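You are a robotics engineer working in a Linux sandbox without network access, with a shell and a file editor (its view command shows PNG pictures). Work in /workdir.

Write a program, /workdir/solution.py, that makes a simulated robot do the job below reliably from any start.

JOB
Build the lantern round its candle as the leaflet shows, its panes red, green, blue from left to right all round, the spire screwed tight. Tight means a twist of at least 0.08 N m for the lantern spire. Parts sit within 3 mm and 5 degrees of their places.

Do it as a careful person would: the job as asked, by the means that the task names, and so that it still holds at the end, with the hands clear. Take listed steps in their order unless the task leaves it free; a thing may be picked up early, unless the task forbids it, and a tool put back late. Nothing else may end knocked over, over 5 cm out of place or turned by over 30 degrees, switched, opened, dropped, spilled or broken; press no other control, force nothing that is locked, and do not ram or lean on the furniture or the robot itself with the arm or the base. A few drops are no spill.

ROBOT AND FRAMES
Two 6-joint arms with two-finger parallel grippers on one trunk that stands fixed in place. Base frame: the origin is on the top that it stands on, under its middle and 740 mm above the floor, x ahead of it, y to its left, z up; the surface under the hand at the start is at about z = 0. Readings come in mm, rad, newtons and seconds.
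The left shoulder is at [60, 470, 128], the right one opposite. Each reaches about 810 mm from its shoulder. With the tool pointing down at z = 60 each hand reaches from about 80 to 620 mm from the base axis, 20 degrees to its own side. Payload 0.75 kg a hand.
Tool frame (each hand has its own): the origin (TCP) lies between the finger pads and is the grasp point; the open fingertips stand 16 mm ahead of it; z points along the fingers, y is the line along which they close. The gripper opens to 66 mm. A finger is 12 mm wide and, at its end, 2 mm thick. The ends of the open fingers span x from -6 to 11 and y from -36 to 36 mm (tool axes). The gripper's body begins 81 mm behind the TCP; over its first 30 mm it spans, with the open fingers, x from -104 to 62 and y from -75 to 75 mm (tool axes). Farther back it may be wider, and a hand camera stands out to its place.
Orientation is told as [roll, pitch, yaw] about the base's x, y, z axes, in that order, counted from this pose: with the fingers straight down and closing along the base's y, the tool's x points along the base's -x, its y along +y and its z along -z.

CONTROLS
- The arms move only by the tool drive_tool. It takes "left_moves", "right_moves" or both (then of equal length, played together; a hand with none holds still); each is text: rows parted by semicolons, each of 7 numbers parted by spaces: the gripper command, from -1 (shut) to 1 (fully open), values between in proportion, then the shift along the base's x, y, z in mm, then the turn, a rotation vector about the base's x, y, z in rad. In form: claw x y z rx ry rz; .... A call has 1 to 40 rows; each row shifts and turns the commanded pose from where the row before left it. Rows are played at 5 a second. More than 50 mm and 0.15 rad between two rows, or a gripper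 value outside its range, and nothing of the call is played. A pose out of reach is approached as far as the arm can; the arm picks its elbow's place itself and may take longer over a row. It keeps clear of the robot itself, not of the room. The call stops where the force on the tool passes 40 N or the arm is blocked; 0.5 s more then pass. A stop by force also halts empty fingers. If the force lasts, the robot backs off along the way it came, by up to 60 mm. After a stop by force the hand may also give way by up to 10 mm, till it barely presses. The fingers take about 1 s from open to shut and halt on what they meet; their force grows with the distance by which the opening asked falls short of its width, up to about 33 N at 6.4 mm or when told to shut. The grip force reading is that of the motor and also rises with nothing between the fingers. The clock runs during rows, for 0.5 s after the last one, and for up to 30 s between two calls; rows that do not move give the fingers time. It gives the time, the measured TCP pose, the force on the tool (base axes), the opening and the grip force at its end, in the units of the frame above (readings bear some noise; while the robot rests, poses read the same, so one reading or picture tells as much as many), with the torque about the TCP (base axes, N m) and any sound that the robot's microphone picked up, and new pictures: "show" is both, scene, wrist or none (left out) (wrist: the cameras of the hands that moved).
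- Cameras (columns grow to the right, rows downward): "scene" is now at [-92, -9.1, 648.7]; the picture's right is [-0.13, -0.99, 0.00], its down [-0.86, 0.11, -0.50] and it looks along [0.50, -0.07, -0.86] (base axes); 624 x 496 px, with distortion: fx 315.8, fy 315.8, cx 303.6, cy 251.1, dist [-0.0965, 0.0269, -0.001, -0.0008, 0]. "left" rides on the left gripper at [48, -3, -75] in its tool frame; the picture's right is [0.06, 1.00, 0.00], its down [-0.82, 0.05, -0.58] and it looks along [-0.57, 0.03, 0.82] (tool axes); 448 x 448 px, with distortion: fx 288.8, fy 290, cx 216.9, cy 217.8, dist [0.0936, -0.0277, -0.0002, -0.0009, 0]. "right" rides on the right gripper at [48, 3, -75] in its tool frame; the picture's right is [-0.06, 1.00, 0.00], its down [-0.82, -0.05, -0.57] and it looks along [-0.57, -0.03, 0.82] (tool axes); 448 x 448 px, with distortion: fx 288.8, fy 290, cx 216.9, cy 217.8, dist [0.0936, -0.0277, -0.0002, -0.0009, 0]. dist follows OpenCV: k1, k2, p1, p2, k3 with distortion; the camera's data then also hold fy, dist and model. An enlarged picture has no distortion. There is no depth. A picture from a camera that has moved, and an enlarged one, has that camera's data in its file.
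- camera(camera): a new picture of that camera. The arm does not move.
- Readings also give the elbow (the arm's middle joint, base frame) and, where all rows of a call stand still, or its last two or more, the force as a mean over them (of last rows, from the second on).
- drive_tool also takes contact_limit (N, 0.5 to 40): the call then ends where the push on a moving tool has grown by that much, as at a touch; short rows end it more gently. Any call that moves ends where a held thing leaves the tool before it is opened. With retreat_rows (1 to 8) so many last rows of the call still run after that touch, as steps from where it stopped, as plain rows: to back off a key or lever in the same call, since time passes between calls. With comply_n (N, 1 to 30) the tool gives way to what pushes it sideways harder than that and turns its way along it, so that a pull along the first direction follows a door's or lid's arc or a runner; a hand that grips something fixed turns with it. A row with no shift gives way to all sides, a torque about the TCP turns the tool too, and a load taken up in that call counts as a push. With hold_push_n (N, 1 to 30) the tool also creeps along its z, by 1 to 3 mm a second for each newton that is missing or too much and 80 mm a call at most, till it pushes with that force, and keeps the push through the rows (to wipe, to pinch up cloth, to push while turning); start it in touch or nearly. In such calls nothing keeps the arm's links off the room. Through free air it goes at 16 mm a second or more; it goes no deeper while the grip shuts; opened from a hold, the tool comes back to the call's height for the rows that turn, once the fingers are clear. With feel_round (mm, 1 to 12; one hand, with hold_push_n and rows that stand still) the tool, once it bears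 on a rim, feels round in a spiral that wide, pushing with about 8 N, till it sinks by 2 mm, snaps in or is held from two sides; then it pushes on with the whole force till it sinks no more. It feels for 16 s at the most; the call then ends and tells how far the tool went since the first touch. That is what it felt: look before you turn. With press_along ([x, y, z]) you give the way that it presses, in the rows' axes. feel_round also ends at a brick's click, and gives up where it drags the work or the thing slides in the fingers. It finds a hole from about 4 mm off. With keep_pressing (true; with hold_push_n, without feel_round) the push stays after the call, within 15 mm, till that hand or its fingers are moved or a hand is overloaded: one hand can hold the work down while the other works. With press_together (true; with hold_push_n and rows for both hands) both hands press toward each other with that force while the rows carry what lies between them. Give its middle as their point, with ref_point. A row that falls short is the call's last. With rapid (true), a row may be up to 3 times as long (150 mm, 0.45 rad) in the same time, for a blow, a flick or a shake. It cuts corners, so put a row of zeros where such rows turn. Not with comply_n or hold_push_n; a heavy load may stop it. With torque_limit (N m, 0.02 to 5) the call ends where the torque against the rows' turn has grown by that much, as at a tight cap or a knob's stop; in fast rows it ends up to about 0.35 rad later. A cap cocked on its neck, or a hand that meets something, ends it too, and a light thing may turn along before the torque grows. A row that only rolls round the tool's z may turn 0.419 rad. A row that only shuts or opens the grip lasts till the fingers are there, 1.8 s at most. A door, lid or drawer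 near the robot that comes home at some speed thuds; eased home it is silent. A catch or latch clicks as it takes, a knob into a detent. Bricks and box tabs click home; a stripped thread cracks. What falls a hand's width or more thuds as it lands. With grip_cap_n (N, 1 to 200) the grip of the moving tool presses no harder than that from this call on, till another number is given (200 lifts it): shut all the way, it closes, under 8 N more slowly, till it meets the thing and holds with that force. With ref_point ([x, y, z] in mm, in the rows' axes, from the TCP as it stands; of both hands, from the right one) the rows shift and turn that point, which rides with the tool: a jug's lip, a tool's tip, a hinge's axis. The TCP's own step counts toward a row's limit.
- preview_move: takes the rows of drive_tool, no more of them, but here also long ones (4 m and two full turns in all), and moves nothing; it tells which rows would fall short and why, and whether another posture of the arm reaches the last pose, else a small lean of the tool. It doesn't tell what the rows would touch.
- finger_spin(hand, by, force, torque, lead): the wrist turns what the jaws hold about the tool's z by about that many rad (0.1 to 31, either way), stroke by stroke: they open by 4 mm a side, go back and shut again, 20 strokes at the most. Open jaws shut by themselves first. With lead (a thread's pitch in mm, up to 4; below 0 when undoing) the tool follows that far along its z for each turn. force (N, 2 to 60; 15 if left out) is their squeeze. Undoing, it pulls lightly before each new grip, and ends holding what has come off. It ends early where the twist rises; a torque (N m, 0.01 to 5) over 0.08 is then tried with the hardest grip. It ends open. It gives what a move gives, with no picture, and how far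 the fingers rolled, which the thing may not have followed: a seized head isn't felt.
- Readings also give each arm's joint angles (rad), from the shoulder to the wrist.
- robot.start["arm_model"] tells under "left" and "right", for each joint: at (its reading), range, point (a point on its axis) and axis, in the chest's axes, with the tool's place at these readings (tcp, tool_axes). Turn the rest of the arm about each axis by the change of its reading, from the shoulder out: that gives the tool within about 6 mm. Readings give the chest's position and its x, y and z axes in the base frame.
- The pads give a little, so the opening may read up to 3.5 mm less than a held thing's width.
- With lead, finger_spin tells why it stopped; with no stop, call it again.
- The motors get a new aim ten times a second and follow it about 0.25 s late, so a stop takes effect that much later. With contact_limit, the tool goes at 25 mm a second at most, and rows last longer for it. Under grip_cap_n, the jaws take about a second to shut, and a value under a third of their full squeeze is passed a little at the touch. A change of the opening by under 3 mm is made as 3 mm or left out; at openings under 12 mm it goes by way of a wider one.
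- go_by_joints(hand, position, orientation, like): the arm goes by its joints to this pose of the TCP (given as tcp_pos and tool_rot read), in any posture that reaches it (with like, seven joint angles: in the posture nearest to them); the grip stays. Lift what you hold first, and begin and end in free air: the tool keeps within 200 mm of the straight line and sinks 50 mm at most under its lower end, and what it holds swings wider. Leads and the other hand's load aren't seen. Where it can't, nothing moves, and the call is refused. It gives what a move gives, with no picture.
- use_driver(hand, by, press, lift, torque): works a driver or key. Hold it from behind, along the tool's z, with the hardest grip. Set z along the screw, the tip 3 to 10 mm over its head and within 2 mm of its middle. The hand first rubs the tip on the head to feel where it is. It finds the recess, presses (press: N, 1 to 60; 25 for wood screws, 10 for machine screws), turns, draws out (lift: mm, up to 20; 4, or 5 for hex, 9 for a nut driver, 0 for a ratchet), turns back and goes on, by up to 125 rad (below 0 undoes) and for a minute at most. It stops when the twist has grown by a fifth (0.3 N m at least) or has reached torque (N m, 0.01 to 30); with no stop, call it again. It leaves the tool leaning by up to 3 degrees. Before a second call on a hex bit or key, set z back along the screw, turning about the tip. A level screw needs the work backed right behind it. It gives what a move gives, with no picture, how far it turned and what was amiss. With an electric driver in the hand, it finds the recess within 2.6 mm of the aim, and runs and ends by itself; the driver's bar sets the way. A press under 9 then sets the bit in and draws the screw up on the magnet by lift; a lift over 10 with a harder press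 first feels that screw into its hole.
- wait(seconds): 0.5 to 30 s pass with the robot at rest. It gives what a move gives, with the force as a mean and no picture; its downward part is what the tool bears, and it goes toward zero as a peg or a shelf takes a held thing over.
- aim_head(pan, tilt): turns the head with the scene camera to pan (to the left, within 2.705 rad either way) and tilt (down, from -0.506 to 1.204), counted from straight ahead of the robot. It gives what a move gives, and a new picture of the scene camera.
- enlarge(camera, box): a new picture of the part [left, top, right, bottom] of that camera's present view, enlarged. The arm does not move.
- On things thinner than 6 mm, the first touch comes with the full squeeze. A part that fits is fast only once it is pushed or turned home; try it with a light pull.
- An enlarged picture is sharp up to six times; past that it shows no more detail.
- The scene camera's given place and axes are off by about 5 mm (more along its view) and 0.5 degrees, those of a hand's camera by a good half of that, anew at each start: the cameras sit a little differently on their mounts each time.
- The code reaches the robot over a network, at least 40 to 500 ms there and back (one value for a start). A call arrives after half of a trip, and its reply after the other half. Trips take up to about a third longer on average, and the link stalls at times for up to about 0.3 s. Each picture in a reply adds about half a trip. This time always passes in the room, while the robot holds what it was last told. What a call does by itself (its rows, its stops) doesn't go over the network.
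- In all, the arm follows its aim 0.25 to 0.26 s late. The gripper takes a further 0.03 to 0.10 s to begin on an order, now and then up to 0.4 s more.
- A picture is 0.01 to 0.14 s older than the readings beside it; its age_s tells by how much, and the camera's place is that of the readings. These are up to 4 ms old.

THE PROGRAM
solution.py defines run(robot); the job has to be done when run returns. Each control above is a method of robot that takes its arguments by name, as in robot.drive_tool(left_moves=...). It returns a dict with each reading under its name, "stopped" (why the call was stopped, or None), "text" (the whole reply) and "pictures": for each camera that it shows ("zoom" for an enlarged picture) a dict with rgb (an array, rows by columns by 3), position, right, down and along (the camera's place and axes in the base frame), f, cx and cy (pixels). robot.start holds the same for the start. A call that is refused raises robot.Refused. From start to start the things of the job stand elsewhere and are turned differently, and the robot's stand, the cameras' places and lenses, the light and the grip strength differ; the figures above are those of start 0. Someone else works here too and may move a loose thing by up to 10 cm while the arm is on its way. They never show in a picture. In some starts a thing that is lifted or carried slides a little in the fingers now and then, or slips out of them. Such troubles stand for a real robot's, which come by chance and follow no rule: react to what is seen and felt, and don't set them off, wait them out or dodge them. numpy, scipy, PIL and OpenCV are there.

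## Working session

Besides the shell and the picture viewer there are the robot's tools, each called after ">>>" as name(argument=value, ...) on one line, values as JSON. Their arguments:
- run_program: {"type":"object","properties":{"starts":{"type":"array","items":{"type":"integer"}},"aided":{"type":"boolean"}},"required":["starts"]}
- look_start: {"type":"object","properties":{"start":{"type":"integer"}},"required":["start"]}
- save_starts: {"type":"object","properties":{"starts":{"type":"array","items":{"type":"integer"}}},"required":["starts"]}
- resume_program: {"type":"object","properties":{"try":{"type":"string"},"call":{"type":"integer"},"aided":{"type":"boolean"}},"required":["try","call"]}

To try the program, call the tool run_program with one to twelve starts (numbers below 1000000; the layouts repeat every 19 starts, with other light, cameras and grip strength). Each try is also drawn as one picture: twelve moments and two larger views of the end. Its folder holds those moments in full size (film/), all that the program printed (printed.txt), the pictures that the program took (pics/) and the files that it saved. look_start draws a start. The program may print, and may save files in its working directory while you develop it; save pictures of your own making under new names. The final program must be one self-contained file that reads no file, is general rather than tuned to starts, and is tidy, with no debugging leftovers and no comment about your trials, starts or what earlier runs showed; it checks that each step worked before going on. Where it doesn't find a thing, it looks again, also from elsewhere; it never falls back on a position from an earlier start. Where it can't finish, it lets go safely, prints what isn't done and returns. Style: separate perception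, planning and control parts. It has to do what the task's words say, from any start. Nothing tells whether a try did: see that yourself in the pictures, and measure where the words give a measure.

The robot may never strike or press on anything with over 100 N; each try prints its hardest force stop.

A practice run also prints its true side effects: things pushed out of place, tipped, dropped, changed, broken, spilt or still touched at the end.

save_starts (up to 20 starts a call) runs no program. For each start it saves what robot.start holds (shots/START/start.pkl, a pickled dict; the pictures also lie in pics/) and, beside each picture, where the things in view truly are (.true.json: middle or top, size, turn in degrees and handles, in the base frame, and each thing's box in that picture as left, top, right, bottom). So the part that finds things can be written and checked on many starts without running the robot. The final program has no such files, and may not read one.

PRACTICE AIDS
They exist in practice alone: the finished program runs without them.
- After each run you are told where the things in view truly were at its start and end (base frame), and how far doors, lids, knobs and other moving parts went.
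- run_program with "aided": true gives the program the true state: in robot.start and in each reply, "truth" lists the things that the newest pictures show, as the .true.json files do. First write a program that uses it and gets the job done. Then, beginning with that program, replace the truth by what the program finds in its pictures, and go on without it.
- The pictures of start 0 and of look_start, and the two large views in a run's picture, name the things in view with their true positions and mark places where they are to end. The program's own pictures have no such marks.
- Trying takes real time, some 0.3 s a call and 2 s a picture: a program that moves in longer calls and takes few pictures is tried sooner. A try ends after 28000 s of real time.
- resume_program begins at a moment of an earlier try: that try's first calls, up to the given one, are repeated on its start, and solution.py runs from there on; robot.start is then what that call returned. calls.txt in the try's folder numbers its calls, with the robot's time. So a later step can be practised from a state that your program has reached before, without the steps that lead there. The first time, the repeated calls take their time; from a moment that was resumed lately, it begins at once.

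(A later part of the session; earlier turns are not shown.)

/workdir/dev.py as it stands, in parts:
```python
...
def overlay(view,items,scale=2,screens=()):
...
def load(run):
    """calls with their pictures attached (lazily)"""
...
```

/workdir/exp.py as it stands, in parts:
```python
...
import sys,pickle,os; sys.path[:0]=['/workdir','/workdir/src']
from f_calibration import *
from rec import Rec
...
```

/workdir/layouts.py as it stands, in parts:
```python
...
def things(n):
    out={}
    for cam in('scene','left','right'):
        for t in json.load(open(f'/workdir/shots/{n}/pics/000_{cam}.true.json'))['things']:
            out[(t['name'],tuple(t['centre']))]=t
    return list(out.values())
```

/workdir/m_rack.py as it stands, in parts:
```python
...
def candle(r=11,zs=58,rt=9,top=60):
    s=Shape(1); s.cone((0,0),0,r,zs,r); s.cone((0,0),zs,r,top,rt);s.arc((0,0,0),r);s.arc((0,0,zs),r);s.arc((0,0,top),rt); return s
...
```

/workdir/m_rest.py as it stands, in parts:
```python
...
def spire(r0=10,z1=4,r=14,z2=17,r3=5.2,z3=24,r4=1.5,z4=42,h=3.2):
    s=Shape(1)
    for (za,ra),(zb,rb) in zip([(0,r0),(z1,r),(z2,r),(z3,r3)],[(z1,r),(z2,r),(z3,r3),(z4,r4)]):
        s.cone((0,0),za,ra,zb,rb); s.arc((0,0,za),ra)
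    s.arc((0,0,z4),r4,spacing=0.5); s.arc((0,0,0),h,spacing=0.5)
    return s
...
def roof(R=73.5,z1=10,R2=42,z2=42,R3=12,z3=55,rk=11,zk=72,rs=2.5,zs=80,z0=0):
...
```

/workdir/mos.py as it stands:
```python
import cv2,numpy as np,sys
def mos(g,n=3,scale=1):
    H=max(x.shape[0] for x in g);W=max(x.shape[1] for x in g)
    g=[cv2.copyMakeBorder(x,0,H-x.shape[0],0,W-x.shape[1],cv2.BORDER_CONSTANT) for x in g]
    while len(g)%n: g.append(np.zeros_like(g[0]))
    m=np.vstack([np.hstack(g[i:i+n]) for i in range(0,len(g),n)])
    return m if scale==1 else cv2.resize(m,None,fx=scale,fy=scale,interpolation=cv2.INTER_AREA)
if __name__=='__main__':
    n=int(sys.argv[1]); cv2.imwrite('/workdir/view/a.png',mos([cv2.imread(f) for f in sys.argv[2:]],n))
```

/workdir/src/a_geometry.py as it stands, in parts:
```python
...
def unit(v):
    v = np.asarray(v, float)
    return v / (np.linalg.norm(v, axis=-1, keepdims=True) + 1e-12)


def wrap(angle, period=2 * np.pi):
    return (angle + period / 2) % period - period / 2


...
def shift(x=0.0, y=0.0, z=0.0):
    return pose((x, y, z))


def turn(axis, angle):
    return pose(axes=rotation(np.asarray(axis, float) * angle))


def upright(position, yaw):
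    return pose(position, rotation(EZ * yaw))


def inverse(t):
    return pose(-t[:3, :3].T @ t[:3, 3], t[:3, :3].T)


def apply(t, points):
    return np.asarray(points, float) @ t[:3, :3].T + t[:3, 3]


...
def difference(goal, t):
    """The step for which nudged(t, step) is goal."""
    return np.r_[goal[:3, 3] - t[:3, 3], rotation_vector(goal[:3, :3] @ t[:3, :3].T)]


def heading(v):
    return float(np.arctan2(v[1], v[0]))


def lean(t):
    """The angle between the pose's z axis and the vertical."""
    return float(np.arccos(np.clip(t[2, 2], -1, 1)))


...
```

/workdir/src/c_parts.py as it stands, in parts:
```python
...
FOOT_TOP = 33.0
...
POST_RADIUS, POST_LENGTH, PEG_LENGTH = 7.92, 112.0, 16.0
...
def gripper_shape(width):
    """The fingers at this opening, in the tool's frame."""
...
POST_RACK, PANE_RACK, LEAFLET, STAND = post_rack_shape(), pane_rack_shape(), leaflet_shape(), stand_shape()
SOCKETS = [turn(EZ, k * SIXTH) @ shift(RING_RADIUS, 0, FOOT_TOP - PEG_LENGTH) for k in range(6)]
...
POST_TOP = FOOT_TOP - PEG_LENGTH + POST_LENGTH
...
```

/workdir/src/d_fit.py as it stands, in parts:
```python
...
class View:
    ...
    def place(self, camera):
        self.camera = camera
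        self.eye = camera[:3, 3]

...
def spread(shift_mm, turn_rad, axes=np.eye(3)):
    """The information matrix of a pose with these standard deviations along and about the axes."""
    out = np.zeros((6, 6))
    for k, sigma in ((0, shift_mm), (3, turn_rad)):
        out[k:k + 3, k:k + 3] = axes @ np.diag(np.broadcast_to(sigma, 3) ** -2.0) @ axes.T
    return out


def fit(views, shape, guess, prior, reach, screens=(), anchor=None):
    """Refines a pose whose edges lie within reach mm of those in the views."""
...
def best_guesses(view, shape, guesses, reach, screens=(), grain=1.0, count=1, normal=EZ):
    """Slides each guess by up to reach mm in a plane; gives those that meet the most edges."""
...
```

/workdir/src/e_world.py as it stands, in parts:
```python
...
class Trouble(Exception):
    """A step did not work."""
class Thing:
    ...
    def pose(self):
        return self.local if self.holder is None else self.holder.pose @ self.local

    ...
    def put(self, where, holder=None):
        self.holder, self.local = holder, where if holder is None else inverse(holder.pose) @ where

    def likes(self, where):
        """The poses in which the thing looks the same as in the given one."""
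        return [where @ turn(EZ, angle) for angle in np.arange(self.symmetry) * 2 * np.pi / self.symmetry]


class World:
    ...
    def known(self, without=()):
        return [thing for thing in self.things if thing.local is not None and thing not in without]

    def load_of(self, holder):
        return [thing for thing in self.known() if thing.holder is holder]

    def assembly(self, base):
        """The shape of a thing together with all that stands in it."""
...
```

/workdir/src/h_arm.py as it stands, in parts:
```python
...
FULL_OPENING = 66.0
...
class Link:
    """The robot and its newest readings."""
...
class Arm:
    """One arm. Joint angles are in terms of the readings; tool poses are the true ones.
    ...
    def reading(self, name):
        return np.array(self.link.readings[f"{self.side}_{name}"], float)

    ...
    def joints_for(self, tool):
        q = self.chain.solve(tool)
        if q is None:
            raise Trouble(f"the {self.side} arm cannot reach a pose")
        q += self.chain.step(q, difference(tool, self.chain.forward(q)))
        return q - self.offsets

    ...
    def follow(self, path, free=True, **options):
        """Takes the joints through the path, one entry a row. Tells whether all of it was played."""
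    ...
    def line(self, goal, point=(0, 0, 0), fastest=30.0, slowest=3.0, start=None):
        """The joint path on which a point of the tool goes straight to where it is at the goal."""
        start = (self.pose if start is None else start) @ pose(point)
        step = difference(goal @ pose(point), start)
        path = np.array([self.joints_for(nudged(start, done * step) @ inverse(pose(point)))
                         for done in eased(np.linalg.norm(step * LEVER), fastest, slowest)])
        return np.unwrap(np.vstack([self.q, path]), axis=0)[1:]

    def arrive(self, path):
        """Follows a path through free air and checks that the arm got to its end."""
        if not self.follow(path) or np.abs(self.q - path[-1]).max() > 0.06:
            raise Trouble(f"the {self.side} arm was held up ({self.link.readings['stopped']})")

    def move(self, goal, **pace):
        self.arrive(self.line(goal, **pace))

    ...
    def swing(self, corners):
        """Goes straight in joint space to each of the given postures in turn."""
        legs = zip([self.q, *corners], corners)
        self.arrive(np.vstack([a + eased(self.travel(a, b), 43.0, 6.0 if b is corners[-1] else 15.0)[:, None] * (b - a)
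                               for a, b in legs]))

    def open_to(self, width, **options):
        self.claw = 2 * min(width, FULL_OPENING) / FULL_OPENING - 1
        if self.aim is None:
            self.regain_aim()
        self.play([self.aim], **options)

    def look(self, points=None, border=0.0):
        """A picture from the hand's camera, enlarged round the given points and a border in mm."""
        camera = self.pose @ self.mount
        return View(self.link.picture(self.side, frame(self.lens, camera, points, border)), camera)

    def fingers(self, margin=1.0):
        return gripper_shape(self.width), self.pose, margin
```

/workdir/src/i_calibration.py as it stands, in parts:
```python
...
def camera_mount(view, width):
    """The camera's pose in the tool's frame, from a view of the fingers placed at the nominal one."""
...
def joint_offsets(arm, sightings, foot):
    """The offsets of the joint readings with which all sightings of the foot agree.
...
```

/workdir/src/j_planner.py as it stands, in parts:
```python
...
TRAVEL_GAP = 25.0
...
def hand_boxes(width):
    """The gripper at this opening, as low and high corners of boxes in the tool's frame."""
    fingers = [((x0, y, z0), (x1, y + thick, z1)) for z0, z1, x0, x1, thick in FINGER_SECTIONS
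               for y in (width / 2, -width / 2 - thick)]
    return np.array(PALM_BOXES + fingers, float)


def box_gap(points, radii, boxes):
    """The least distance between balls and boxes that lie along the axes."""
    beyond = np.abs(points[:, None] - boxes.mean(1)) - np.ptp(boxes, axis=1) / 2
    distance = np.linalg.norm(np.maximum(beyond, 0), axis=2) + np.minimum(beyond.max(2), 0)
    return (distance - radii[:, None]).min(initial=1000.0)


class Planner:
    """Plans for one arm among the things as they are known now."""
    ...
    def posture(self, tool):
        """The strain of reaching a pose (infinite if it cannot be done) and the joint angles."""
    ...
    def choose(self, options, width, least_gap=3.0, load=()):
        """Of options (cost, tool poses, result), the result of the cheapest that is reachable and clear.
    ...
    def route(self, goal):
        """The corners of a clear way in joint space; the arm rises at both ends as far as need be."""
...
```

```bash
cd /workdir && cat > src/k_grasps.py <<'E'
from j_planner import *
# =============================================================================
# Planning: grasps, viewpoints and the building site
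# =============================================================================

PAD = np.array([2.5, 0.0, 8.0])
FINGERTIP = 16.0
STANDOFF, HOVER = 35.0, 12.0


def grip(height, azimuth, tilt, pad=PAD):
    """The tool's pose in a part's frame: the pads meet its axis at that height, from above at no tilt."""
    return shift(z=height) @ turn(EZ, azimuth) @ turn(EY, -tilt) @ pose(axes=FINGERS_DOWN) @ pose(-pad)


class Handling:
    """How an upright part is gripped, and how deep it sits in its rack and in its seat."""

    def __init__(self, width, play, heights, azimuths, tilts, rack_depth, seat_depth):
        self.width, self.opening = width, width + 2 * play
        self.rack_depth, self.seat_depth = rack_depth, seat_depth
        self.grips = [(0.4 * rank + (tilt / 18) ** 2 + 0.2 * (tilt < 0), grip(height, azimuth, tilt * DEG))
                      for rank, height in enumerate(heights) for tilt in tilts
                      for azimuth in np.arange(azimuths) * 2 * np.pi / azimuths]


HANDLING = {
    "foot": Handling(29.0, 10, [28], 12, [0, 12, 24], 0, 0),
    "candle": Handling(22.0, 12, [44], 12, [0, 12, 24, 36], 0, 17),
    "post": Handling(15.8, 9, [79], 24, [0, 10, 20, 30], 16, PEG_LENGTH),
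    "pane": Handling(3.0, 10, [50, 60, 38], 2, [0, 8, 16, 24, 32, -8, -16], 18, POST_TOP - FOOT_TOP),
    "roof": Handling(25.0, 12, [61.5], 12, [0, 12, 24, 36], 0, 8),
    "spire": Handling(28.0, 8, [13], 12, [0], 0, 9),
}


def backed_off(part, grasp, gap):
    """The grasp drawn back along the fingers till their tips are that far from the part."""
    return grasp @ shift(z=min(0.0, apply(inverse(grasp), part.shape.corners)[:, 2].min()) - FINGERTIP - gap)


def plan_grasp(planner, part, seats, depth=0.0):
    """The best grasp for taking a part and setting it that deep into one of the seats; and its cost."""
    handling = HANDLING[part.name]
    above = shift(z=depth + HOVER)
    options = []
    for cost, grasp in handling.grips:
        taking = [part.pose @ backed_off(part, grasp, STANDOFF), part.pose @ grasp,
                  shift(z=handling.rack_depth + HOVER) @ part.pose @ grasp]
        if all(planner.posture(tool)[0] < np.inf for tool in taking):
            options += [(cost, taking + [above @ seat @ grasp, shift(z=0.3 * depth) @ seat @ grasp], grasp)
                        for seat in seats]
    return planner.choose(options, handling.opening)


def plan_seat(planner, part, seats, depth):
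    """Which of the seats suits the part as it is held."""
    grasp = inverse(part.local)
    options = [(0.0, [shift(z=height) @ seat @ grasp for height in (depth + HOVER, 0.3 * depth)], k)
               for k, seat in enumerate(seats)]
    return planner.choose(options, HANDLING[part.name].width + 8, least_gap=0.0)[0]


def plan_view(planner, target, distance, tilt=0.0, roll=None, least_gap=TRAVEL_GAP):
    """A tool pose from which the camera sees the target clear of the fingers; tilt and roll are wishes."""
    arm = planner.arm
    azimuth = heading(target - arm.chain.shoulder)
    rolls = np.arange(-150, 180, 30) if roll is None else roll + np.array([0, -20, 20, -40, 40])
    options = []
    for more in (0, 10, 20, 30, 45):
        for rolled in rolls:
            for scale in (1.0, 0.85, 1.2):
                axes = (turn(EZ, azimuth) @ turn(EY, -(tilt + more) * DEG) @ turn(EZ, rolled * DEG))[:3, :3] @ FINGERS_DOWN
                sight = arm.mount[:3, 3] + scale * distance * np.array([-0.26, 0, 0.966])
                tool = pose(target - axes @ sight, axes)
                cost = (more / 15) ** 2 + 5 * abs(scale - 1) + (0 if roll is None else ((rolled - roll) / 15) ** 2)
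                options.append((cost, [tool], tool))
    return planner.choose(options, arm.width, least_gap, planner.load)[0]


def plan_site(world, post_arm, pane_arm, movable):
    """Where to slide the foot so that both arms can work on it."""
    here = world.foot.pose[:2, 3]
    points = np.vstack([STAND.skin] + [apply(t.pose, t.shape.skin) for t in world.known([world.foot, *movable])])
    points = points[points[:, 2] < 40, :2]
    room = min(100.0, np.linalg.norm(points - here, axis=1).min() - 1)

    def cost(site):
        posts, panes = (np.linalg.norm(site - arm.chain.shoulder[:2]) for arm in (post_arm, pane_arm))
        return (max(0.0, panes - 460) / 10) ** 2 + (max(0.0, posts - 505) / 14) ** 2 + np.linalg.norm(site - here) / 40

    sites = [here] + [np.array([x, y], float) for x in range(165, 330, 5) for y in range(-120, 120, 5)]
    site = next(site for site in sorted(sites, key=cost) if way_gap(points, here, site) >= room)
    yaw = heading(world.foot.pose[:3, 0])
    outward = site - pane_arm.chain.shoulder[:2]
    if np.linalg.norm(outward) > 460:
        yaw += np.clip(wrap(heading(outward) - yaw, SIXTH), -25 * DEG, 25 * DEG)
    return upright((*site, world.foot.pose[2, 3]), yaw)


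def way_gap(points, start, end):
    """The least distance of points on the table from a straight way."""
    way, offsets = (end - start)[:2], points[:, :2] - start[:2]
    along = np.clip(offsets @ way / (way @ way + 1e-9), 0, 1)
    return np.linalg.norm(offsets - along[:, None] * way, axis=1).min()
E
cat > src/l_skills.py <<'E'
from k_grasps import *
from i_calibration import *
from devhooks import *  # dev
# =============================================================================
# Control: looking, taking and setting down
# =============================================================================

CALIBRATION_VIEWS = [(0, 0), (25, 90), (25, -90), (20, 155)]
SURE = 0.5


class Lost(Trouble):
    """A thing is not where it was thought to be."""

    def __init__(self, thing):
        super().__init__(f"the {thing.name} is not where it was")
        self.thing = thing


class Skills:
    def __init__(self, robot):
        self.link = Link(robot)
        self.world = World()
        self.arms = [Arm(self.link, side) for side in ("left", "right")]
        self.calibrated = []

    def other(self, arm):
        return self.arms[arm is self.arms[0]]

    def nearest(self, point):
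        return min(self.arms, key=lambda arm: np.linalg.norm(point - arm.chain.shoulder))

    def planner(self, arm, ignore=()):
        return Planner(self.world, arm, self.other(arm), ignore)

    def go(self, arm, tool):
        if tool is None:
            raise Trouble(f"the {arm.side} arm has no posture for this")
        arm.swing(self.planner(arm).route(arm.joints_for(tool)))

    def park(self, arm):
        tool = pose(arm.chain.shoulder + (200, 0, 170), FINGERS_DOWN)
        if np.linalg.norm(arm.pose[:3, 3] - tool[:3, 3]) > 40:
            self.go(arm, tool)

    def ready(self, arm):
        """Clears the other arm away and makes sure that this one is calibrated."""
        self.park(self.other(arm))
        if arm not in self.calibrated:
            self.calibrate(arm)
            self.calibrated.append(arm)

    def calibrate(self, arm):
        foot, sightings = self.world.foot, []
        surveyed = foot.pose
        arm.open_to(FULL_OPENING)
        for tilt, roll in CALIBRATION_VIEWS:
            self.go(arm, plan_view(self.planner(arm), foot.middle, 260, tilt, roll, least_gap=45))
            view = arm.look()
            found = find_near(view, self.world, foot, [arm.fingers()], 25 if sightings else 45,
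                              np.arange(-8, 9, 4) * DEG, spread(20, 0.1))
            show(view, foot.shape, found, "calibration")  # dev
            if found.support < SURE:
                raise Lost(foot)
            if not sightings:
                close = arm.look(apply(arm.pose, gripper_shape(arm.width).points), 8)
                close.place(arm.mount)
                arm.mount, _ = camera_mount(close, arm.width)
            sightings.append((arm.q, inverse(view.camera) @ found.pose))
            arm.offsets, where, misfit = joint_offsets(arm, sightings, surveyed)
            foot.put(where)
        log("calibrated", arm.side, arm.offsets * 1000, "misfit", misfit)  # dev
        if misfit > 2.5:
            raise Lost(foot)

    def observe(self, arm, thing, reach=12.0, turns=(0.0,)):
        """Looks at a thing from where the hand is and notes its pose."""
        view = arm.look(apply(thing.pose, self.world.assembly(thing).corners), reach)
        found = find_near(view, self.world, thing, [arm.fingers()], reach, turns, spread((10, 10, 1.5), (0.015, 0.015, 0.2)))
        show(view, self.world.assembly(thing), found, thing.name, thing.pose)  # dev
        if found.support < SURE:
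            raise Lost(thing)
        thing.put(found.pose, thing.holder)
        return view

    def take(self, arm, part, seats, depth=0.0):
        """Grips the part in a way that suits one of the seats."""
        handling = HANDLING[part.name]
        turns = {"post": np.arange(-60, 60, 12), "roof": np.arange(-12, 13, 6)}.get(part.name, [0.0])
        for looks in range(5):
            grasp, _ = plan_grasp(self.planner(arm), part, seats, depth)
            if grasp is None:
                raise Trouble(f"the {arm.side} arm has no grasp for the {part.name}")
            hover = part.pose @ backed_off(part, grasp, STANDOFF)
            if looks and np.abs(difference(hover, arm.pose) * (1, 1, 1, 30, 30, 30)).max() < 14:
                break
            arm.claw = 2 * handling.opening / FULL_OPENING - 1
            self.go(arm, hover)
            self.observe(arm, part, turns=np.array(turns) * DEG)
        near = part.pose @ backed_off(part, grasp, 10)
        arm.arrive(np.vstack([arm.line(near, slowest=6), arm.line(part.pose @ grasp, fastest=15, start=near)]))
        log("at", part.name, difference(arm.pose, part.pose @ grasp) * DD, "tilt", 180 - lean(arm.pose) / DEG)  # dev
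        arm.open_to(0)
        log("width", arm.width)  # dev
        part.put(arm.pose @ inverse(grasp), arm)
        self.check_hold(arm, part)

    def check_hold(self, arm, part):
        if not -3.5 < arm.width - HANDLING[part.name].width < 2.5 or arm.width < 0.8:
            raise Lost(part)

    def lift(self, arm, part):
        arm.move(shift(z=HANDLING[part.name].rack_depth + HOVER) @ arm.pose, fastest=12, slowest=4)
        self.check_hold(arm, part)

    def let_go(self, arm, part, holder=None):
        """Opens the fingers and draws them back from the part."""
        grasp = inverse(part.local)
        part.put(part.pose, holder)
        arm.open_to(HANDLING[part.name].opening - 4)
        arm.move(part.pose @ backed_off(part, grasp, HOVER), fastest=20, slowest=5)

    def slide_foot(self, arm, site):
        foot = self.world.foot
        self.take(arm, foot, [site])
        goal = site @ inverse(foot.local)
        goal[2, 3] = arm.pose[2, 3]
        arm.follow(arm.line(goal, fastest=12), free=False)
        self.let_go(arm, foot)
        foot.put(upright((*foot.pose[:2, 3], site[2, 3]), heading(foot.pose[:3, 0])))
        self.observe(arm, foot, turns=np.arange(-24, 25, 8) * DEG)

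    def align(self, arm, part, seat):
        """Looks at the held part and at the lantern, and notes the poses of both."""
        foot = self.world.foot
        wide = self.observe(arm, foot)
        depth = HANDLING[part.name].seat_depth
        rim = apply(foot.pose @ seat @ shift(z=depth), part.shape.corners * (1, 1, 0))
        close = arm.look(np.vstack([rim, apply(part.pose, part.shape.corners * (1, 1, 0)), arm.pose[:3, 3]]), 10)
        found = find_in_hand([close, wide], part, arm)
        show(close, part.shape, found, "held " + part.name, part.pose)  # dev
        if found.support < SURE:
            raise Lost(part)
        part.put(found.pose, arm)
        screens = self.world.screens(foot) + [arm.fingers()]
        foot.put(fit([close, wide], self.world.assembly(foot), foot.pose, spread(3, 0.02), 1.5, screens).pose)

    def bring(self, arm, part, seat):
        """Carries the part over its seat in the lantern; gives that seat, turned as suits the hold."""
        seats, depth = part.likes(seat), HANDLING[part.name].seat_depth
        k = plan_seat(self.planner(arm), part, [self.world.foot.pose @ seat for seat in seats], depth)
        if k is None:
            raise Trouble(f"the {part.name} cannot be set in as it is held")
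        self.go(arm, self.tool_for(part, seats[k], depth + HOVER))
        self.check_hold(arm, part)
        return seats[k]

    def tool_for(self, part, seat, height):
        return self.world.foot.pose @ shift(z=height) @ seat @ inverse(part.local)

    def offset(self, part, seat):
        """Where the part's origin is, seen from its seat."""
        return (inverse(self.world.foot.pose @ seat) @ part.pose)[:3, 3]

    def insert(self, arm, part, seat):
        depth = HANDLING[part.name].seat_depth
        seat = self.bring(arm, part, seat)
        for attempt in range(6):
            self.align(arm, part, seat)
            tip = part.local[:3, 3]
            for _ in range(2):
                arm.move(self.tool_for(part, seat, depth + 4), point=tip, fastest=4, slowest=2)
                log("  over", self.offset(part, seat))  # dev
                if np.linalg.norm(self.offset(part, seat)[:2]) < 1.0:
                    break
            arm.follow(arm.line(self.tool_for(part, seat, depth - 8), tip, 3, 2), free=False)
            log("  in", self.offset(part, seat), arm.reading("force"))  # dev
            if self.offset(part, seat)[2] < depth - 4:
                break
            arm.move(self.tool_for(part, seat, depth + HOVER), point=tip, fastest=8)
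        else:
            raise Trouble(f"the {part.name} does not go in")
        arm.follow(arm.line(self.tool_for(part, seat, -1.5), tip, 5, 3), free=False)
        log("  seated", self.offset(part, seat), arm.reading("force"))  # dev
        self.let_go(arm, part, self.world.foot)
        part.local = seat
E
cat >> src/e_world.py <<'E'


def find_near(view, world, thing, screens, reach, turns, prior):
    """The best fit of a resting thing within reach mm of where it is thought to be."""
    shape, screens = world.assembly(thing), world.screens(thing) + screens
    grain = np.clip(np.ptp(shape.bounds, axis=0)[:2].max() / 100, 0.5, 1.5)
    guesses = best_guesses(view, shape, [thing.pose @ turn(EZ, angle) for angle in turns], reach, screens, grain,
                           count=1 + len(turns) // 4)
    fits = [fit([view], shape, guess, prior, 2 * grain + 0.08 * reach, screens) for guess in guesses]
    best = max(fits, key=lambda found: found.support)
    return fit([view], shape, best.pose, prior, 1.5 * grain, screens, anchor=guesses[fits.index(best)])


def find_in_hand(views, part, arm):
    """The best fit of a held part, which may have slid along the pads or turned between them."""
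    tool, screens = arm.pose, [arm.fingers()]
    pad = tool @ shift(2.5, 0, 8)
    guesses = [pad @ shift(z=slide) @ turn(EY, pivot * DEG) @ inverse(pad) @ part.pose
               for slide in np.arange(-9, 13, 3) for pivot in (-8, -4, 0, 4, 8)]
    guesses = best_guesses(views[0], part.shape, guesses, 2.5, screens, 0.5, count=3, normal=tool[:3, 2])
    prior = spread((3, 1.0, 4), (0.015, 0.08, 0.015 if part.name == "pane" else 0.1), tool[:3, :3])
    fits = [fit(views, part.shape, guess, prior, 2.0, screens) for guess in [part.pose, *guesses]]
    return max(fits, key=lambda found: found.support)
E
cat > devhooks.py <<'E'
"""development only: logging, overlays, checkpoints"""
import sys,pickle,os,time
sys.path[:0]=['/workdir','/workdir/src']
import numpy as np, cv2
np.set_printoptions(precision=2,suppress=True,linewidth=200)
DD=np.array([1,1,1,57.3,57.3,57.3])
class D: link=None; n=0; calls=0; t0=time.time()
def log(*a):
    t=D.link.readings['time_s'] if D.link else 0
    with open('log.txt','a') as f: print('%6.1f c%d'%(t,D.calls),*[('%.2f'%x if isinstance(x,float) else x) for x in a],file=f)
def show(view,shape,found,tag,before=None,screens=()):
    import dev
    from a_geometry import difference
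    D.n+=1
    log(f'[{D.n}]',tag,'sup %.2f n %d'%(found.support,found.count),'' if before is None else difference(found.pose,before)*DD)
    os.makedirs('ov',exist_ok=True)
    im=dev.overlay(view,[(shape,found.pose)],1.25,screens); cv2.putText(im,f'{D.n} {tag} {found.support:.2f}',(4,16),0,0.5,(255,255,255),2)
    cv2.imwrite(f'ov/{D.n:03d}.jpg',im)
    pickle.dump(dict(rgb=cv2.imencode('.png',view.rgb)[1],f=view.f,cx=view.cx,cy=view.cy,camera=view.camera,found=found.pose,before=before,tag=tag,
        tools=[(a.pose,a.width) for a in D.job.arms],things=[(t.name,None if t.local is None else t.pose,t.local,('arm',D.job.arms.index(t.holder)) if t.holder in D.job.arms else None if t.holder is None else D.job.world.things.index(t.holder)) for t in D.job.world.things]),open(f'ov/{D.n:03d}.pkl','wb'))
class Counting:
    def __init__(s,robot): s._r=robot; s.start=robot.start; s.Refused=robot.Refused
    def __getattr__(s,name):
        if name.startswith('__'): raise AttributeError(name)
        f=getattr(s._r,name)
        def g(**kw):
            r=f(**kw); D.calls+=1
            if r.get('stopped'): log('STOPPED',name,r['stopped'])
            return r
        return g
def attach(job):
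    D.link,D.job=job.link,job; job.link.robot=Counting(job.link.robot)
def checkpoint(job,name):
    import c_parts
    robot=job.link.robot; job.link.robot=None
    class P(pickle.Pickler):
        def persistent_id(s,o):
            for k,v in vars(c_parts).items():
                if v is o and isinstance(o,c_parts.Shape): return k
    os.makedirs('ck',exist_ok=True)
    P(open(f'ck/{name}.pkl','wb')).dump((job,D.calls)); job.link.robot=robot; log('CHECKPOINT',name,'call',D.calls)
def restore(robot,path):
    import c_parts
    class U(pickle.Unpickler):
        def persistent_load(s,k): return getattr(c_parts,k)
    job,D.calls=U(open(path,'rb')).load(); job.link.robot=robot; attach(job); return job
def truth_survey(job):
    from a_geometry import upright,turn,shift,EZ,EY,DEG,inverse,apply,pose
    import c_parts as C
    T=job.link.readings['truth']; W=job.world; g=lambda s:[t for t in T if s in t['name']]
    up=lambda t,d=0: upright([*t['centre'][:2],t['foot_top_z'][0]],(t['yaw']+d)*DEG)
    W.foot.put(up(g('foot')[0],90)); W.roof.put(up(g('roof')[0],90)); W.candle.put(up(g('candle')[0]))
    for rack,parts,name in((W.post_rack,W.posts,'post'),(W.pane_rack,W.panes,'pane')):
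        ts=g(name); c=np.mean([t['centre'] for t in ts],0); rack.put(upright((c[0],c[1],0),ts[0]['yaw']*DEG))
        for p,t in zip(parts,ts):
            p.put(up(t),rack)
            if name=='pane': p.colour=t['name'].split()[0]
    s=g('spire')[0]; W.spire.put(upright(s['centre'],s['yaw']*DEG)@turn(EY,np.pi/2)@shift(z=-21))
    W.leaflet.put(upright((412.5,155,0),5.3*DEG))
E
cat > solution.py <<'E'
import sys; sys.path[:0]=['/workdir','/workdir/src']
from l_skills import *
def run(robot):
    job=Skills(robot); attach(job); truth_survey(job); W=job.world; L,R=job.arms
    job.ready(L)
    site=plan_site(W,L,R,[]); log('site',site[:3,3])
    job.slide_foot(L,site)
    job.ready(R); checkpoint(job,'cal')
    job.ready(L)
    for seat in sorted(SOCKETS,key=lambda s:-np.linalg.norm(apply(W.foot.pose,s[:3,3])-L.chain.shoulder)):
        post=min(W.load_of(W.post_rack),key=lambda p:np.linalg.norm(p.middle-W.foot.middle))
        job.take(L,post,post.likes(W.foot.pose@seat),16); job.lift(L,post); job.insert(L,post,seat)
    job.ready(R); checkpoint(job,'posts')
E
python3 -c "import solution"
```

```text
(no output)
```

>>> run_program(starts=[0], aided=true)

```text
start 0: the program crashed; ended at 43 s after 22 calls; force stops 0; side effects: none; picture: runs/016_start0/film.png
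truly, at the start (base frame, mm): lantern foot middle [207.0, 67.0, 17.0], turned -107.0 degrees; candle stub middle [135.0, -138.0, 30.0], turned -128.0 degrees; lantern post middle [204.0, 327.0, 66.0], turned 15.0 degrees; lantern post middle [219.0, 269.0, 66.0], turned 15.0 degrees; lantern post middle [234.0, 211.0, 66.0], turned 15.0 degrees; lantern post middle [262.0, 343.0, 66.0], turned 15.0 degrees; lantern post middle [277.0, 285.0, 66.0], turned 15.0 degrees; lantern post middle [292.0, 227.0, 66.0], turned 15.0 degrees; red pane middle [219.0, -301.0, 57.0], turned -124.0 degrees; green pane middle [231.0, -408.0, 57.0], turned -124.0 degrees; blue pane middle [264.0, -233.0, 57.0], turned -124.0 degrees; red pane middle [322.0, -271.0, 57.0], turned -124.0 degrees; green pane middle [173.0, -369.0, 57.0], turned -124.0 degrees; blue pane middle [277.0, -340.0, 57.0], turned -124.0 degrees; lantern roof middle [499.0, -228.0, 40.0], turned 82.0 degrees; lantern spire middle [79.0, 208.0, 14.0], turned -166.0 degrees
truly, at the end (base frame, mm): lantern foot middle [205.0, 51.0, 17.0], turned -106.0 degrees; candle stub middle [135.0, -138.0, 30.0], turned -128.0 degrees; lantern post middle [204.0, 327.0, 66.0], turned 15.0 degrees; lantern post middle [219.0, 269.0, 66.0], turned 15.0 degrees; lantern post middle [234.0, 211.0, 66.0], turned 15.0 degrees; lantern post middle [262.0, 343.0, 66.0], turned 15.0 degrees; lantern post middle [277.0, 285.0, 66.0], turned 15.0 degrees; lantern post middle [292.0, 227.0, 66.0], turned 15.0 degrees; red pane middle [219.0, -301.0, 57.0], turned -124.0 degrees; green pane middle [231.0, -408.0, 57.0], turned -124.0 degrees; blue pane middle [264.0, -233.0, 57.0], turned -124.0 degrees; red pane middle [322.0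, -271.0, 57.0], turned -124.0 degrees; green pane middle [173.0, -369.0, 57.0], turned -124.0 degrees; blue pane middle [277.0, -340.0, 57.0], turned -124.0 degrees; lantern roof middle [499.0, -228.0, 40.0], turned 82.0 degrees; lantern spire middle [79.0, 208.0, 14.0], turned -166.0 degrees
Traceback (most recent call last):
  File "solution.py", line 7, in run
    job.slide_foot(L,site)
    ~~~~~~~~~~~~~~^^^^^^^^
  File "/workdir/src/l_skills.py", line 131, in slide_foot
    self.observe(arm, foot, turns=np.arange(-24, 25, 8) * DEG)
    ~~~~~~~~~~~~^^^^^^^^^^^^^^^^^^^^^^^^^^^^^^^^^^^^^^^^^^^^^^
  File "/workdir/src/l_skills.py", line 82, in observe
    raise Lost(thing)
l_skills.Lost: the foot is not where it was
```

```bash
cd /workdir && ls runs/016_start0 runs/016_start0/ov; cat runs/016_start0/log.txt; tail -8 runs/016_start0/calls.txt | cut -c1-300
```

```text
runs/016_start0:
calls.txt
film
film.png
log.txt
ov
pics
printed.txt
solution.py

runs/016_start0/ov:
001.jpg
001.pkl
002.jpg
002.pkl
003.jpg
003.pkl
004.jpg
004.pkl
005.jpg
005.pkl
006.jpg
006.pkl
   8.3 c6 [1] calibration sup 0.96 n 837 
  13.2 c9 [2] calibration sup 0.89 n 805 
  20.1 c11 [3] calibration sup 0.94 n 802 
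  28.6 c13 [4] calibration sup 0.97 n 884 
  28.6 c13 calibrated left [ -2.04  -0.57   0.3   23.41 -14.41  31.  ] misfit 0.51
  28.6 c13 site [165. -20.   0.]
  31.9 c15 [5] foot sup 0.95 n 546 [-0.36 -0.09  0.15 -0.2   0.14  0.03]
  34.9 c16 at foot [ 1.52  0.7  -0.12  0.08  0.12  0.24] tilt 0.28
  36.1 c17 width 29.80
  36.1 c18 STOPPED drive_tool stopped in row 9 (left hand): the held thing left the tool; the commanded pose is now the measured one
  42.7 c22 [6] foot sup 0.18 n 96 [ 4.86  9.5   0.98 -0.52  0.68 14.72]
15 32.0 s enlarge
16 34.9 s drive_tool
17 36.1 s drive_tool
18 38.8 s drive_tool
19 39.7 s go_by_joints
20 41.1 s drive_tool
21 42.7 s drive_tool
22 42.9 s enlarge
```

```bash
cd /workdir && ls runs/016_start0/film; python3 mos.py 2 runs/016_start0/ov/005.jpg runs/016_start0/ov/006.jpg; cat runs/007_start0/solution.py | head -40
```

```text
00_0s.png
01_8s.png
02_8s.png
03_13s.png
04_20s.png
05_20s.png
06_29s.png
07_29s.png
08_35s.png
09_41s.png
10_41s.png
11_43s.png
import sys; sys.path[:0]=['/workdir','/workdir/src']
from exp import *
def run(robot):
    robot,link,arms=setup(robot); L,R=arms['left'],arms['right']
    try:
        T={n:truth(link,n) for n in('foot','post','pane','roof','candle','spire')}
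        foot=tpose(T['foot'][0],90)
        go(R,pose((380,-470,280),FINGERS_DOWN))
        foot=calibrate(L,foot)
        az=azimuth(L,foot[:3,3])
        G=pose(foot[:3,3]+(0,0,36),orient(az))
        go(L,shift(z=100)@G); L.open_to(48); L.move(G); state(L,'at cup')
        L.open_to(0); state(L,'shut'); L.look()
        L.move(shift(z=15)@G); state(L,'lifted'); L.look()
        goal=np.array([200,0,0])
        G2=pose(goal+(0,0,36),orient(az))
        L.move(shift(z=15)@G2); state(L,'moved'); link.picture('scene')
        L.follow(L.line(shift(z=-2)@G2),free=False); state(L,'down')
        L.open_to(66); L.move(shift(z=130)@G2)
        foot=upright(goal,heading(foot[:3,0]))
        v,f=see_foot(L,foot,15,(-4,0,4)); print('foot now',difference(f.pose,foot)*DD,f.support); foot=upright([*f.pose[:2,3],0],heading(f.pose[:3,0]))
        go(L,pose((330,400,280),FINGERS_DOWN))
        footR=calibrate(R,foot)
        go(R,pose((330,-400,280),FINGERS_DOWN))
        stash(robot,arms,'cal',foot=foot,footR=footR,T=T)
    finally: robot.save()
```

View /workdir/view/a.png

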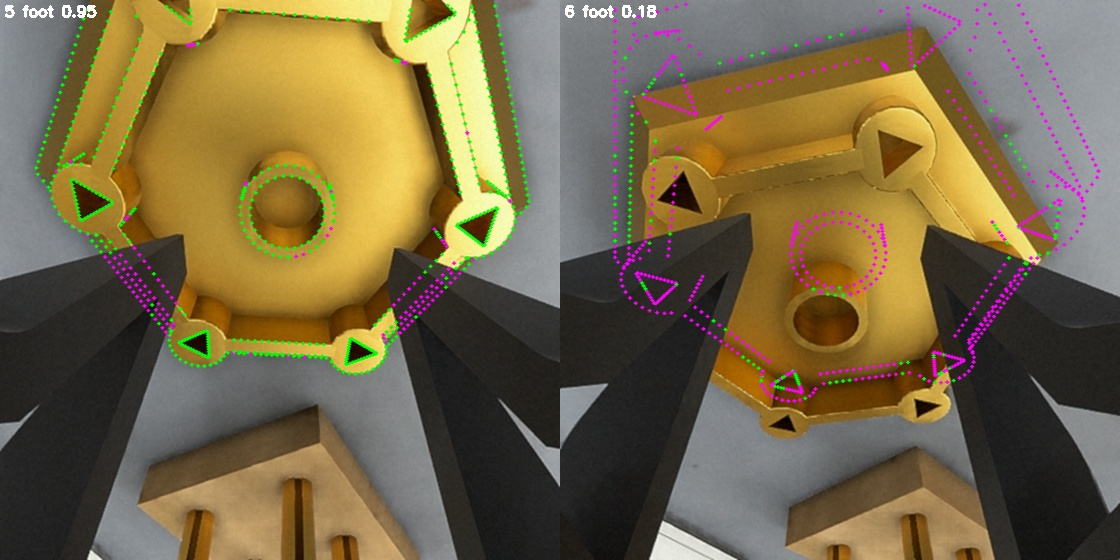

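```bash
cd /workdir && python3 - <<'E'
p='/workdir/src/k_grasps.py'; s=open(p).read()
s=s.replace('''def plan_grasp(planner, part, seats, depth=0.0):''','''def plan_grasp(planner, part, seats, depth=0.0, grips=None):''')
s=s.replace("for cost, grasp in handling.grips:","for cost, grasp in grips or handling.grips:")
s=s.replace('Handling(29.0, 10, [28], 12, [0, 12, 24], 0, 0)','Handling(29.0, 10, [27], 36, [0, 12, 24], 0, 0)')
s=s.replace('''def plan_seat(''','''def pushing_grips(part, goal):
    """The grips in which one finger pushes the part to its goal."""
    way = unit((inverse(part.pose) @ goal)[:3, 3])
    return [(cost + 20 * (1 - abs(way @ grasp[:3, 1])), grasp) for cost, grasp in HANDLING[part.name].grips]


def plan_seat(''')
open(p,'w').write(s)
p='/workdir/src/l_skills.py'; s=open(p).read()
s=s.replace("def take(self, arm, part, seats, depth=0.0):","def take(self, arm, part, seats, depth=0.0, grips=None):")
s=s.replace("plan_grasp(self.planner(arm), part, seats, depth)","plan_grasp(self.planner(arm), part, seats, depth, grips)")
s=s.replace("self.take(arm, foot, [site])","self.take(arm, foot, [site], grips=pushing_grips(foot, site))")
s=s.replace("        goal[2, 3] = arm.pose[2, 3]\n        arm.follow(arm.line(goal, fastest=12), free=False)\n","""        start = shift(z=3) @ arm.pose
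        goal[2, 3] = start[2, 3]
        arm.follow(np.vstack([arm.line(start), arm.line(goal, fastest=10, start=start)]), free=False)
        log("dragged", difference(arm.pose, goal) * DD, arm.reading("force"), arm.width)  # dev
""")
open(p,'w').write(s)
E
python3 -c "import solution"
```

```text
(no output)
```

>>> run_program(starts=[0], aided=true)

```text
start 0: the program crashed; ended at 53 s after 24 calls; force stops 0; side effects: none; picture: runs/017_start0/film.png
truly, at the start (base frame, mm): lantern foot middle [207.0, 67.0, 17.0], turned -107.0 degrees; candle stub middle [135.0, -138.0, 30.0], turned -128.0 degrees; lantern post middle [204.0, 327.0, 66.0], turned 15.0 degrees; lantern post middle [219.0, 269.0, 66.0], turned 15.0 degrees; lantern post middle [234.0, 211.0, 66.0], turned 15.0 degrees; lantern post middle [262.0, 343.0, 66.0], turned 15.0 degrees; lantern post middle [277.0, 285.0, 66.0], turned 15.0 degrees; lantern post middle [292.0, 227.0, 66.0], turned 15.0 degrees; red pane middle [219.0, -301.0, 57.0], turned -124.0 degrees; green pane middle [231.0, -408.0, 57.0], turned -124.0 degrees; blue pane middle [264.0, -233.0, 57.0], turned -124.0 degrees; red pane middle [322.0, -271.0, 57.0], turned -124.0 degrees; green pane middle [173.0, -369.0, 57.0], turned -124.0 degrees; blue pane middle [277.0, -340.0, 57.0], turned -124.0 degrees; lantern roof middle [499.0, -228.0, 40.0], turned 82.0 degrees; lantern spire middle [79.0, 208.0, 14.0], turned -166.0 degrees
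truly, at the end (base frame, mm): lantern foot middle [203.0, 42.0, 17.0], turned -104.0 degrees; candle stub middle [135.0, -138.0, 30.0], turned -128.0 degrees; lantern post middle [204.0, 327.0, 66.0], turned 15.0 degrees; lantern post middle [219.0, 269.0, 66.0], turned 15.0 degrees; lantern post middle [234.0, 211.0, 66.0], turned 15.0 degrees; lantern post middle [262.0, 343.0, 66.0], turned 15.0 degrees; lantern post middle [277.0, 285.0, 66.0], turned 15.0 degrees; lantern post middle [292.0, 227.0, 66.0], turned 15.0 degrees; red pane middle [219.0, -301.0, 57.0], turned -124.0 degrees; green pane middle [231.0, -408.0, 57.0], turned -124.0 degrees; blue pane middle [264.0, -233.0, 57.0], turned -124.0 degrees; red pane middle [322.0, -271.0, 57.0], turned -124.0 degrees; green pane middle [173.0, -369.0, 57.0], turned -124.0 degrees; blue pane middle [277.0, -340.0, 57.0], turned -124.0 degrees; lantern roof middle [499.0, -228.0, 40.0], turned 82.0 degrees; lantern spire middle [79.0, 208.0, 14.0], turned -166.0 degrees
Traceback (most recent call last):
  File "solution.py", line 7, in run
    job.slide_foot(L,site)
    ~~~~~~~~~~~~~~^^^^^^^^
  File "/workdir/src/l_skills.py", line 133, in slide_foot
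    self.observe(arm, foot, turns=np.arange(-24, 25, 8) * DEG)
    ~~~~~~~~~~~~^^^^^^^^^^^^^^^^^^^^^^^^^^^^^^^^^^^^^^^^^^^^^^
  File "/workdir/src/l_skills.py", line 82, in observe
    raise Lost(thing)
l_skills.Lost: the foot is not where it was
```

```bash
cd /workdir && cat runs/017_start0/log.txt
```

```text
   8.3 c6 [1] calibration sup 0.96 n 836 
  13.1 c9 [2] calibration sup 0.89 n 812 
  20.0 c11 [3] calibration sup 0.93 n 802 
  28.6 c13 [4] calibration sup 0.97 n 884 
  28.6 c13 calibrated left [ -2.48  -2.54   2.53  23.36 -15.    28.79] misfit 0.64
  28.6 c13 site [165. -20.   0.]
  35.8 c15 [5] foot sup 0.89 n 519 [ 0.17  0.13  0.28  0.22 -0.05  0.02]
  40.2 c17 [6] foot sup 0.95 n 559 [ 0.24 -0.49 -0.06 -0.13 -0.09 -0.02]
  44.2 c18 at foot [-1.76  0.48 -1.38  0.07 -0.06  0.07] tilt 11.77
  45.5 c19 width 30.80
  45.5 c20 STOPPED drive_tool stopped in row 11 (left hand): the held thing left the tool; the commanded pose is now the measured one
  48.7 c20 dragged [14.31 32.55 -0.58 -0.16  0.04  9.29] [-0.6  0.7 -0.8] 0.00
  52.6 c24 [7] foot sup 0.25 n 102 [ 3.73 12.67 -0.03 -0.77  0.34 17.77]
```

```bash
cd /workdir && ls runs/017_start0/film; python3 mos.py 2 runs/017_start0/ov/006.jpg runs/017_start0/ov/007.jpg runs/017_start0/film/08* runs/017_start0/film/09*; grep -n "" runs/007_start0/printed.txt | head -30 | cut -c1-220
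```

```text
00_0s.png
01_8s.png
02_8s.png
03_20s.png
04_29s.png
05_29s.png
06_36s.png
07_36s.png
08_44s.png
09_50s.png
10_50s.png
11_53s.png
1: go [ 380. -470.  280.] err [ 2.1  -5.58 -3.63 -0.02  2.8   2.9 ]
2: go [202.82  86.16 201.22] err [ 0.15 -3.61 -0.71 -0.1  -1.18 -1.72]
3:mount [ 0.47  0.28 -2.59  0.09  0.07 -0.33] 1.0
4:support 0.96 offsets [ -3.15  -2.14   1.36  23.58 -15.55  21.9 ] foot [ 0.32 -1.32  0.    0.    0.   -0.31] worst 0.05
5: go [163.33 131.45 181.37] err [-1.29 -8.57 -2.67 -2.84 -2.65  2.79]
6:support 0.89 offsets [ -3.78  -5.48   6.02  23.76 -17.3   18.65] foot [ 0.24 -0.73  0.    0.    0.   -0.47] worst 0.19
7: go [200.41 140.43 183.35] err [-2.21 12.54 -5.52  3.66  5.69 -0.97]
8:support 0.95 offsets [ -2.73  -5.71   6.33  23.72 -16.52  25.83] foot [-0.31 -0.46  0.    0.    0.   -0.07] worst 0.79
9: go [183.97 104.8  193.97] err [ 1.75 13.31 -4.74 -5.94  7.54 -2.61]
10:support 0.96 offsets [ -2.92  -5.44   5.71  23.96 -15.69  25.81] foot [-0.35 -0.44  0.    0.    0.   -0.08] worst 0.74
11: go [206.65  66.56 136.  ] err [-0.31  5.25  2.89  2.86 -1.05 -1.32]
12:at cup t 34.9 tcp [207.99  66.9   36.46] lag [ -0.31 -17.91  -7.45  -2.12   3.62   5.7 ] F [ 0.2 -1.1  2.8] w 48.0 0.0 None
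13:shut t 36.1 tcp [206.66  66.52  35.94] lag [  1.69 -17.91  -5.44   0.88   0.62   5.7 ] F [-1.7  2.7  1.9] w 30.4 33.2 None
14:lifted t 38.0 tcp [204.15  70.9   38.92] lag [ 1.69 34.17 13.33 -4.17 -4.04  8.07] F [ -0.3   1.9 -15.9] w 29.8 32.9 None
15:moved t 40.5 tcp [199.14   2.05  40.49] lag [-3.24 -4.59  9.34 -0.19 -2.85 -3.82] F [ -1.8   9.1 -13. ] w 29.8 33.6 None
16:down t 41.9 tcp [199.18   1.89  37.59] lag [  0.57  -5.4  -12.01  -0.19  21.23   5.58] F [-0.5  1.9  8. ] w 29.8 33.5 None
17:foot now [-1.93  3.53  1.09  0.    0.07  7.21] 0.9505466778805721
18: go [330. 400. 280.] err [  1.43 -12.55  -4.62  -0.35   1.28   2.  ]
19: go [195.36 -16.14 200.43] err [ 1.93  8.19  0.72 -9.02 -4.31 -2.99]
20:mount [ 3.11 -1.46 -0.98  0.09  0.08  0.18] 1.0
21:support 0.97 offsets [ 10.86   1.22  -2.03 -51.72   5.91  10.45] foot [ 1.81 -1.9   0.    0.    0.    0.21] worst 0.09
22: go [193.69 -70.63 183.72] err [ -4.31  -3.52 -11.81   7.03   8.6   -6.05]
23:support 0.90 offsets [ 12.2   -6.61  10.2  -52.79   4.28  15.83] foot [ 0.92 -4.18  0.    0.    0.   -0.12] worst 0.66
24: go [161.21 -63.89 182.5 ] err [  1.82  11.96   3.96 -10.53  -6.91   5.73]
25:support 0.95 offsets [ 11.16  -3.14   4.05 -52.98   6.61   8.06] foot [ 1.49 -3.48  0.    0.    0.    0.26] worst 0.83
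26: go [189.72 -40.5  194.42] err [ 0.37  7.06  2.19 -1.16 -0.54  6.09]
27:support 0.96 offsets [ 11.04  -2.83   3.08 -53.14   7.86   7.28] foot [ 1.48 -3.57  0.    0.    0.    0.29] worst 0.83
28: go [ 330. -400.  280.] err [-3.56 -7.84  8.47 -2.37 -4.9  -6.55]
29:STASH cal after call 36
```

View /workdir/view/a.png

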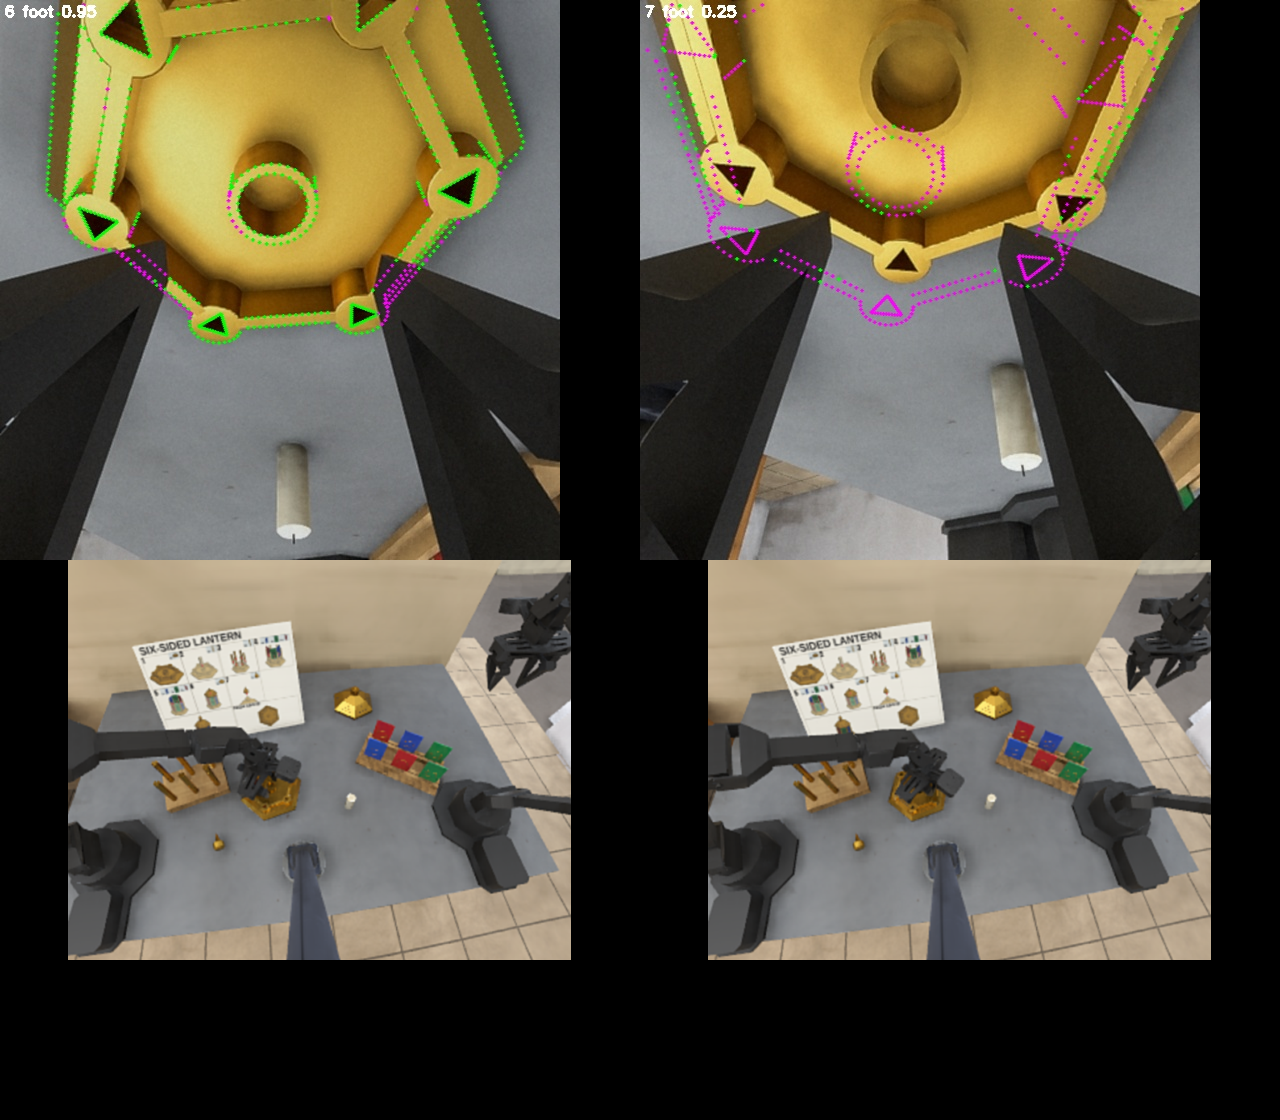

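```bash
cd /workdir && python3 - <<'E'
p='/workdir/src/k_grasps.py'; s=open(p).read()
s=s.replace('''        if all(planner.posture(tool)[0] < np.inf for tool in taking):''','''        if all(planner.posture(tool)[0] < np.inf for tool in taking) and box_gap(apply(inverse(grasp), part.shape.skin), 0, hand) > 1:''')
s=s.replace('''    above = shift(z=depth + HOVER)
''','''    above, hand = shift(z=depth + HOVER), hand_boxes(handling.opening)
''')
open(p,'w').write(s)
p='/workdir/src/j_planner.py'; s=open(p).read()
s=s.replace("return (distance - radii[:, None]).min(initial=1000.0)","return (distance.T - radii).min(initial=1000.0)")
open(p,'w').write(s)
p='/workdir/src/l_skills.py'; s=open(p).read()
s=s.replace("plan_grasp(self.planner(arm), part, seats, depth, grips)","plan_grasp(self.planner(arm, [part]), part, seats, depth, grips)")
s=s.replace("start = shift(z=3) @ arm.pose","start = shift(z=7) @ arm.pose")
open(p,'w').write(s)
E
python3 -c "import solution"
```

```text
(no output)
```

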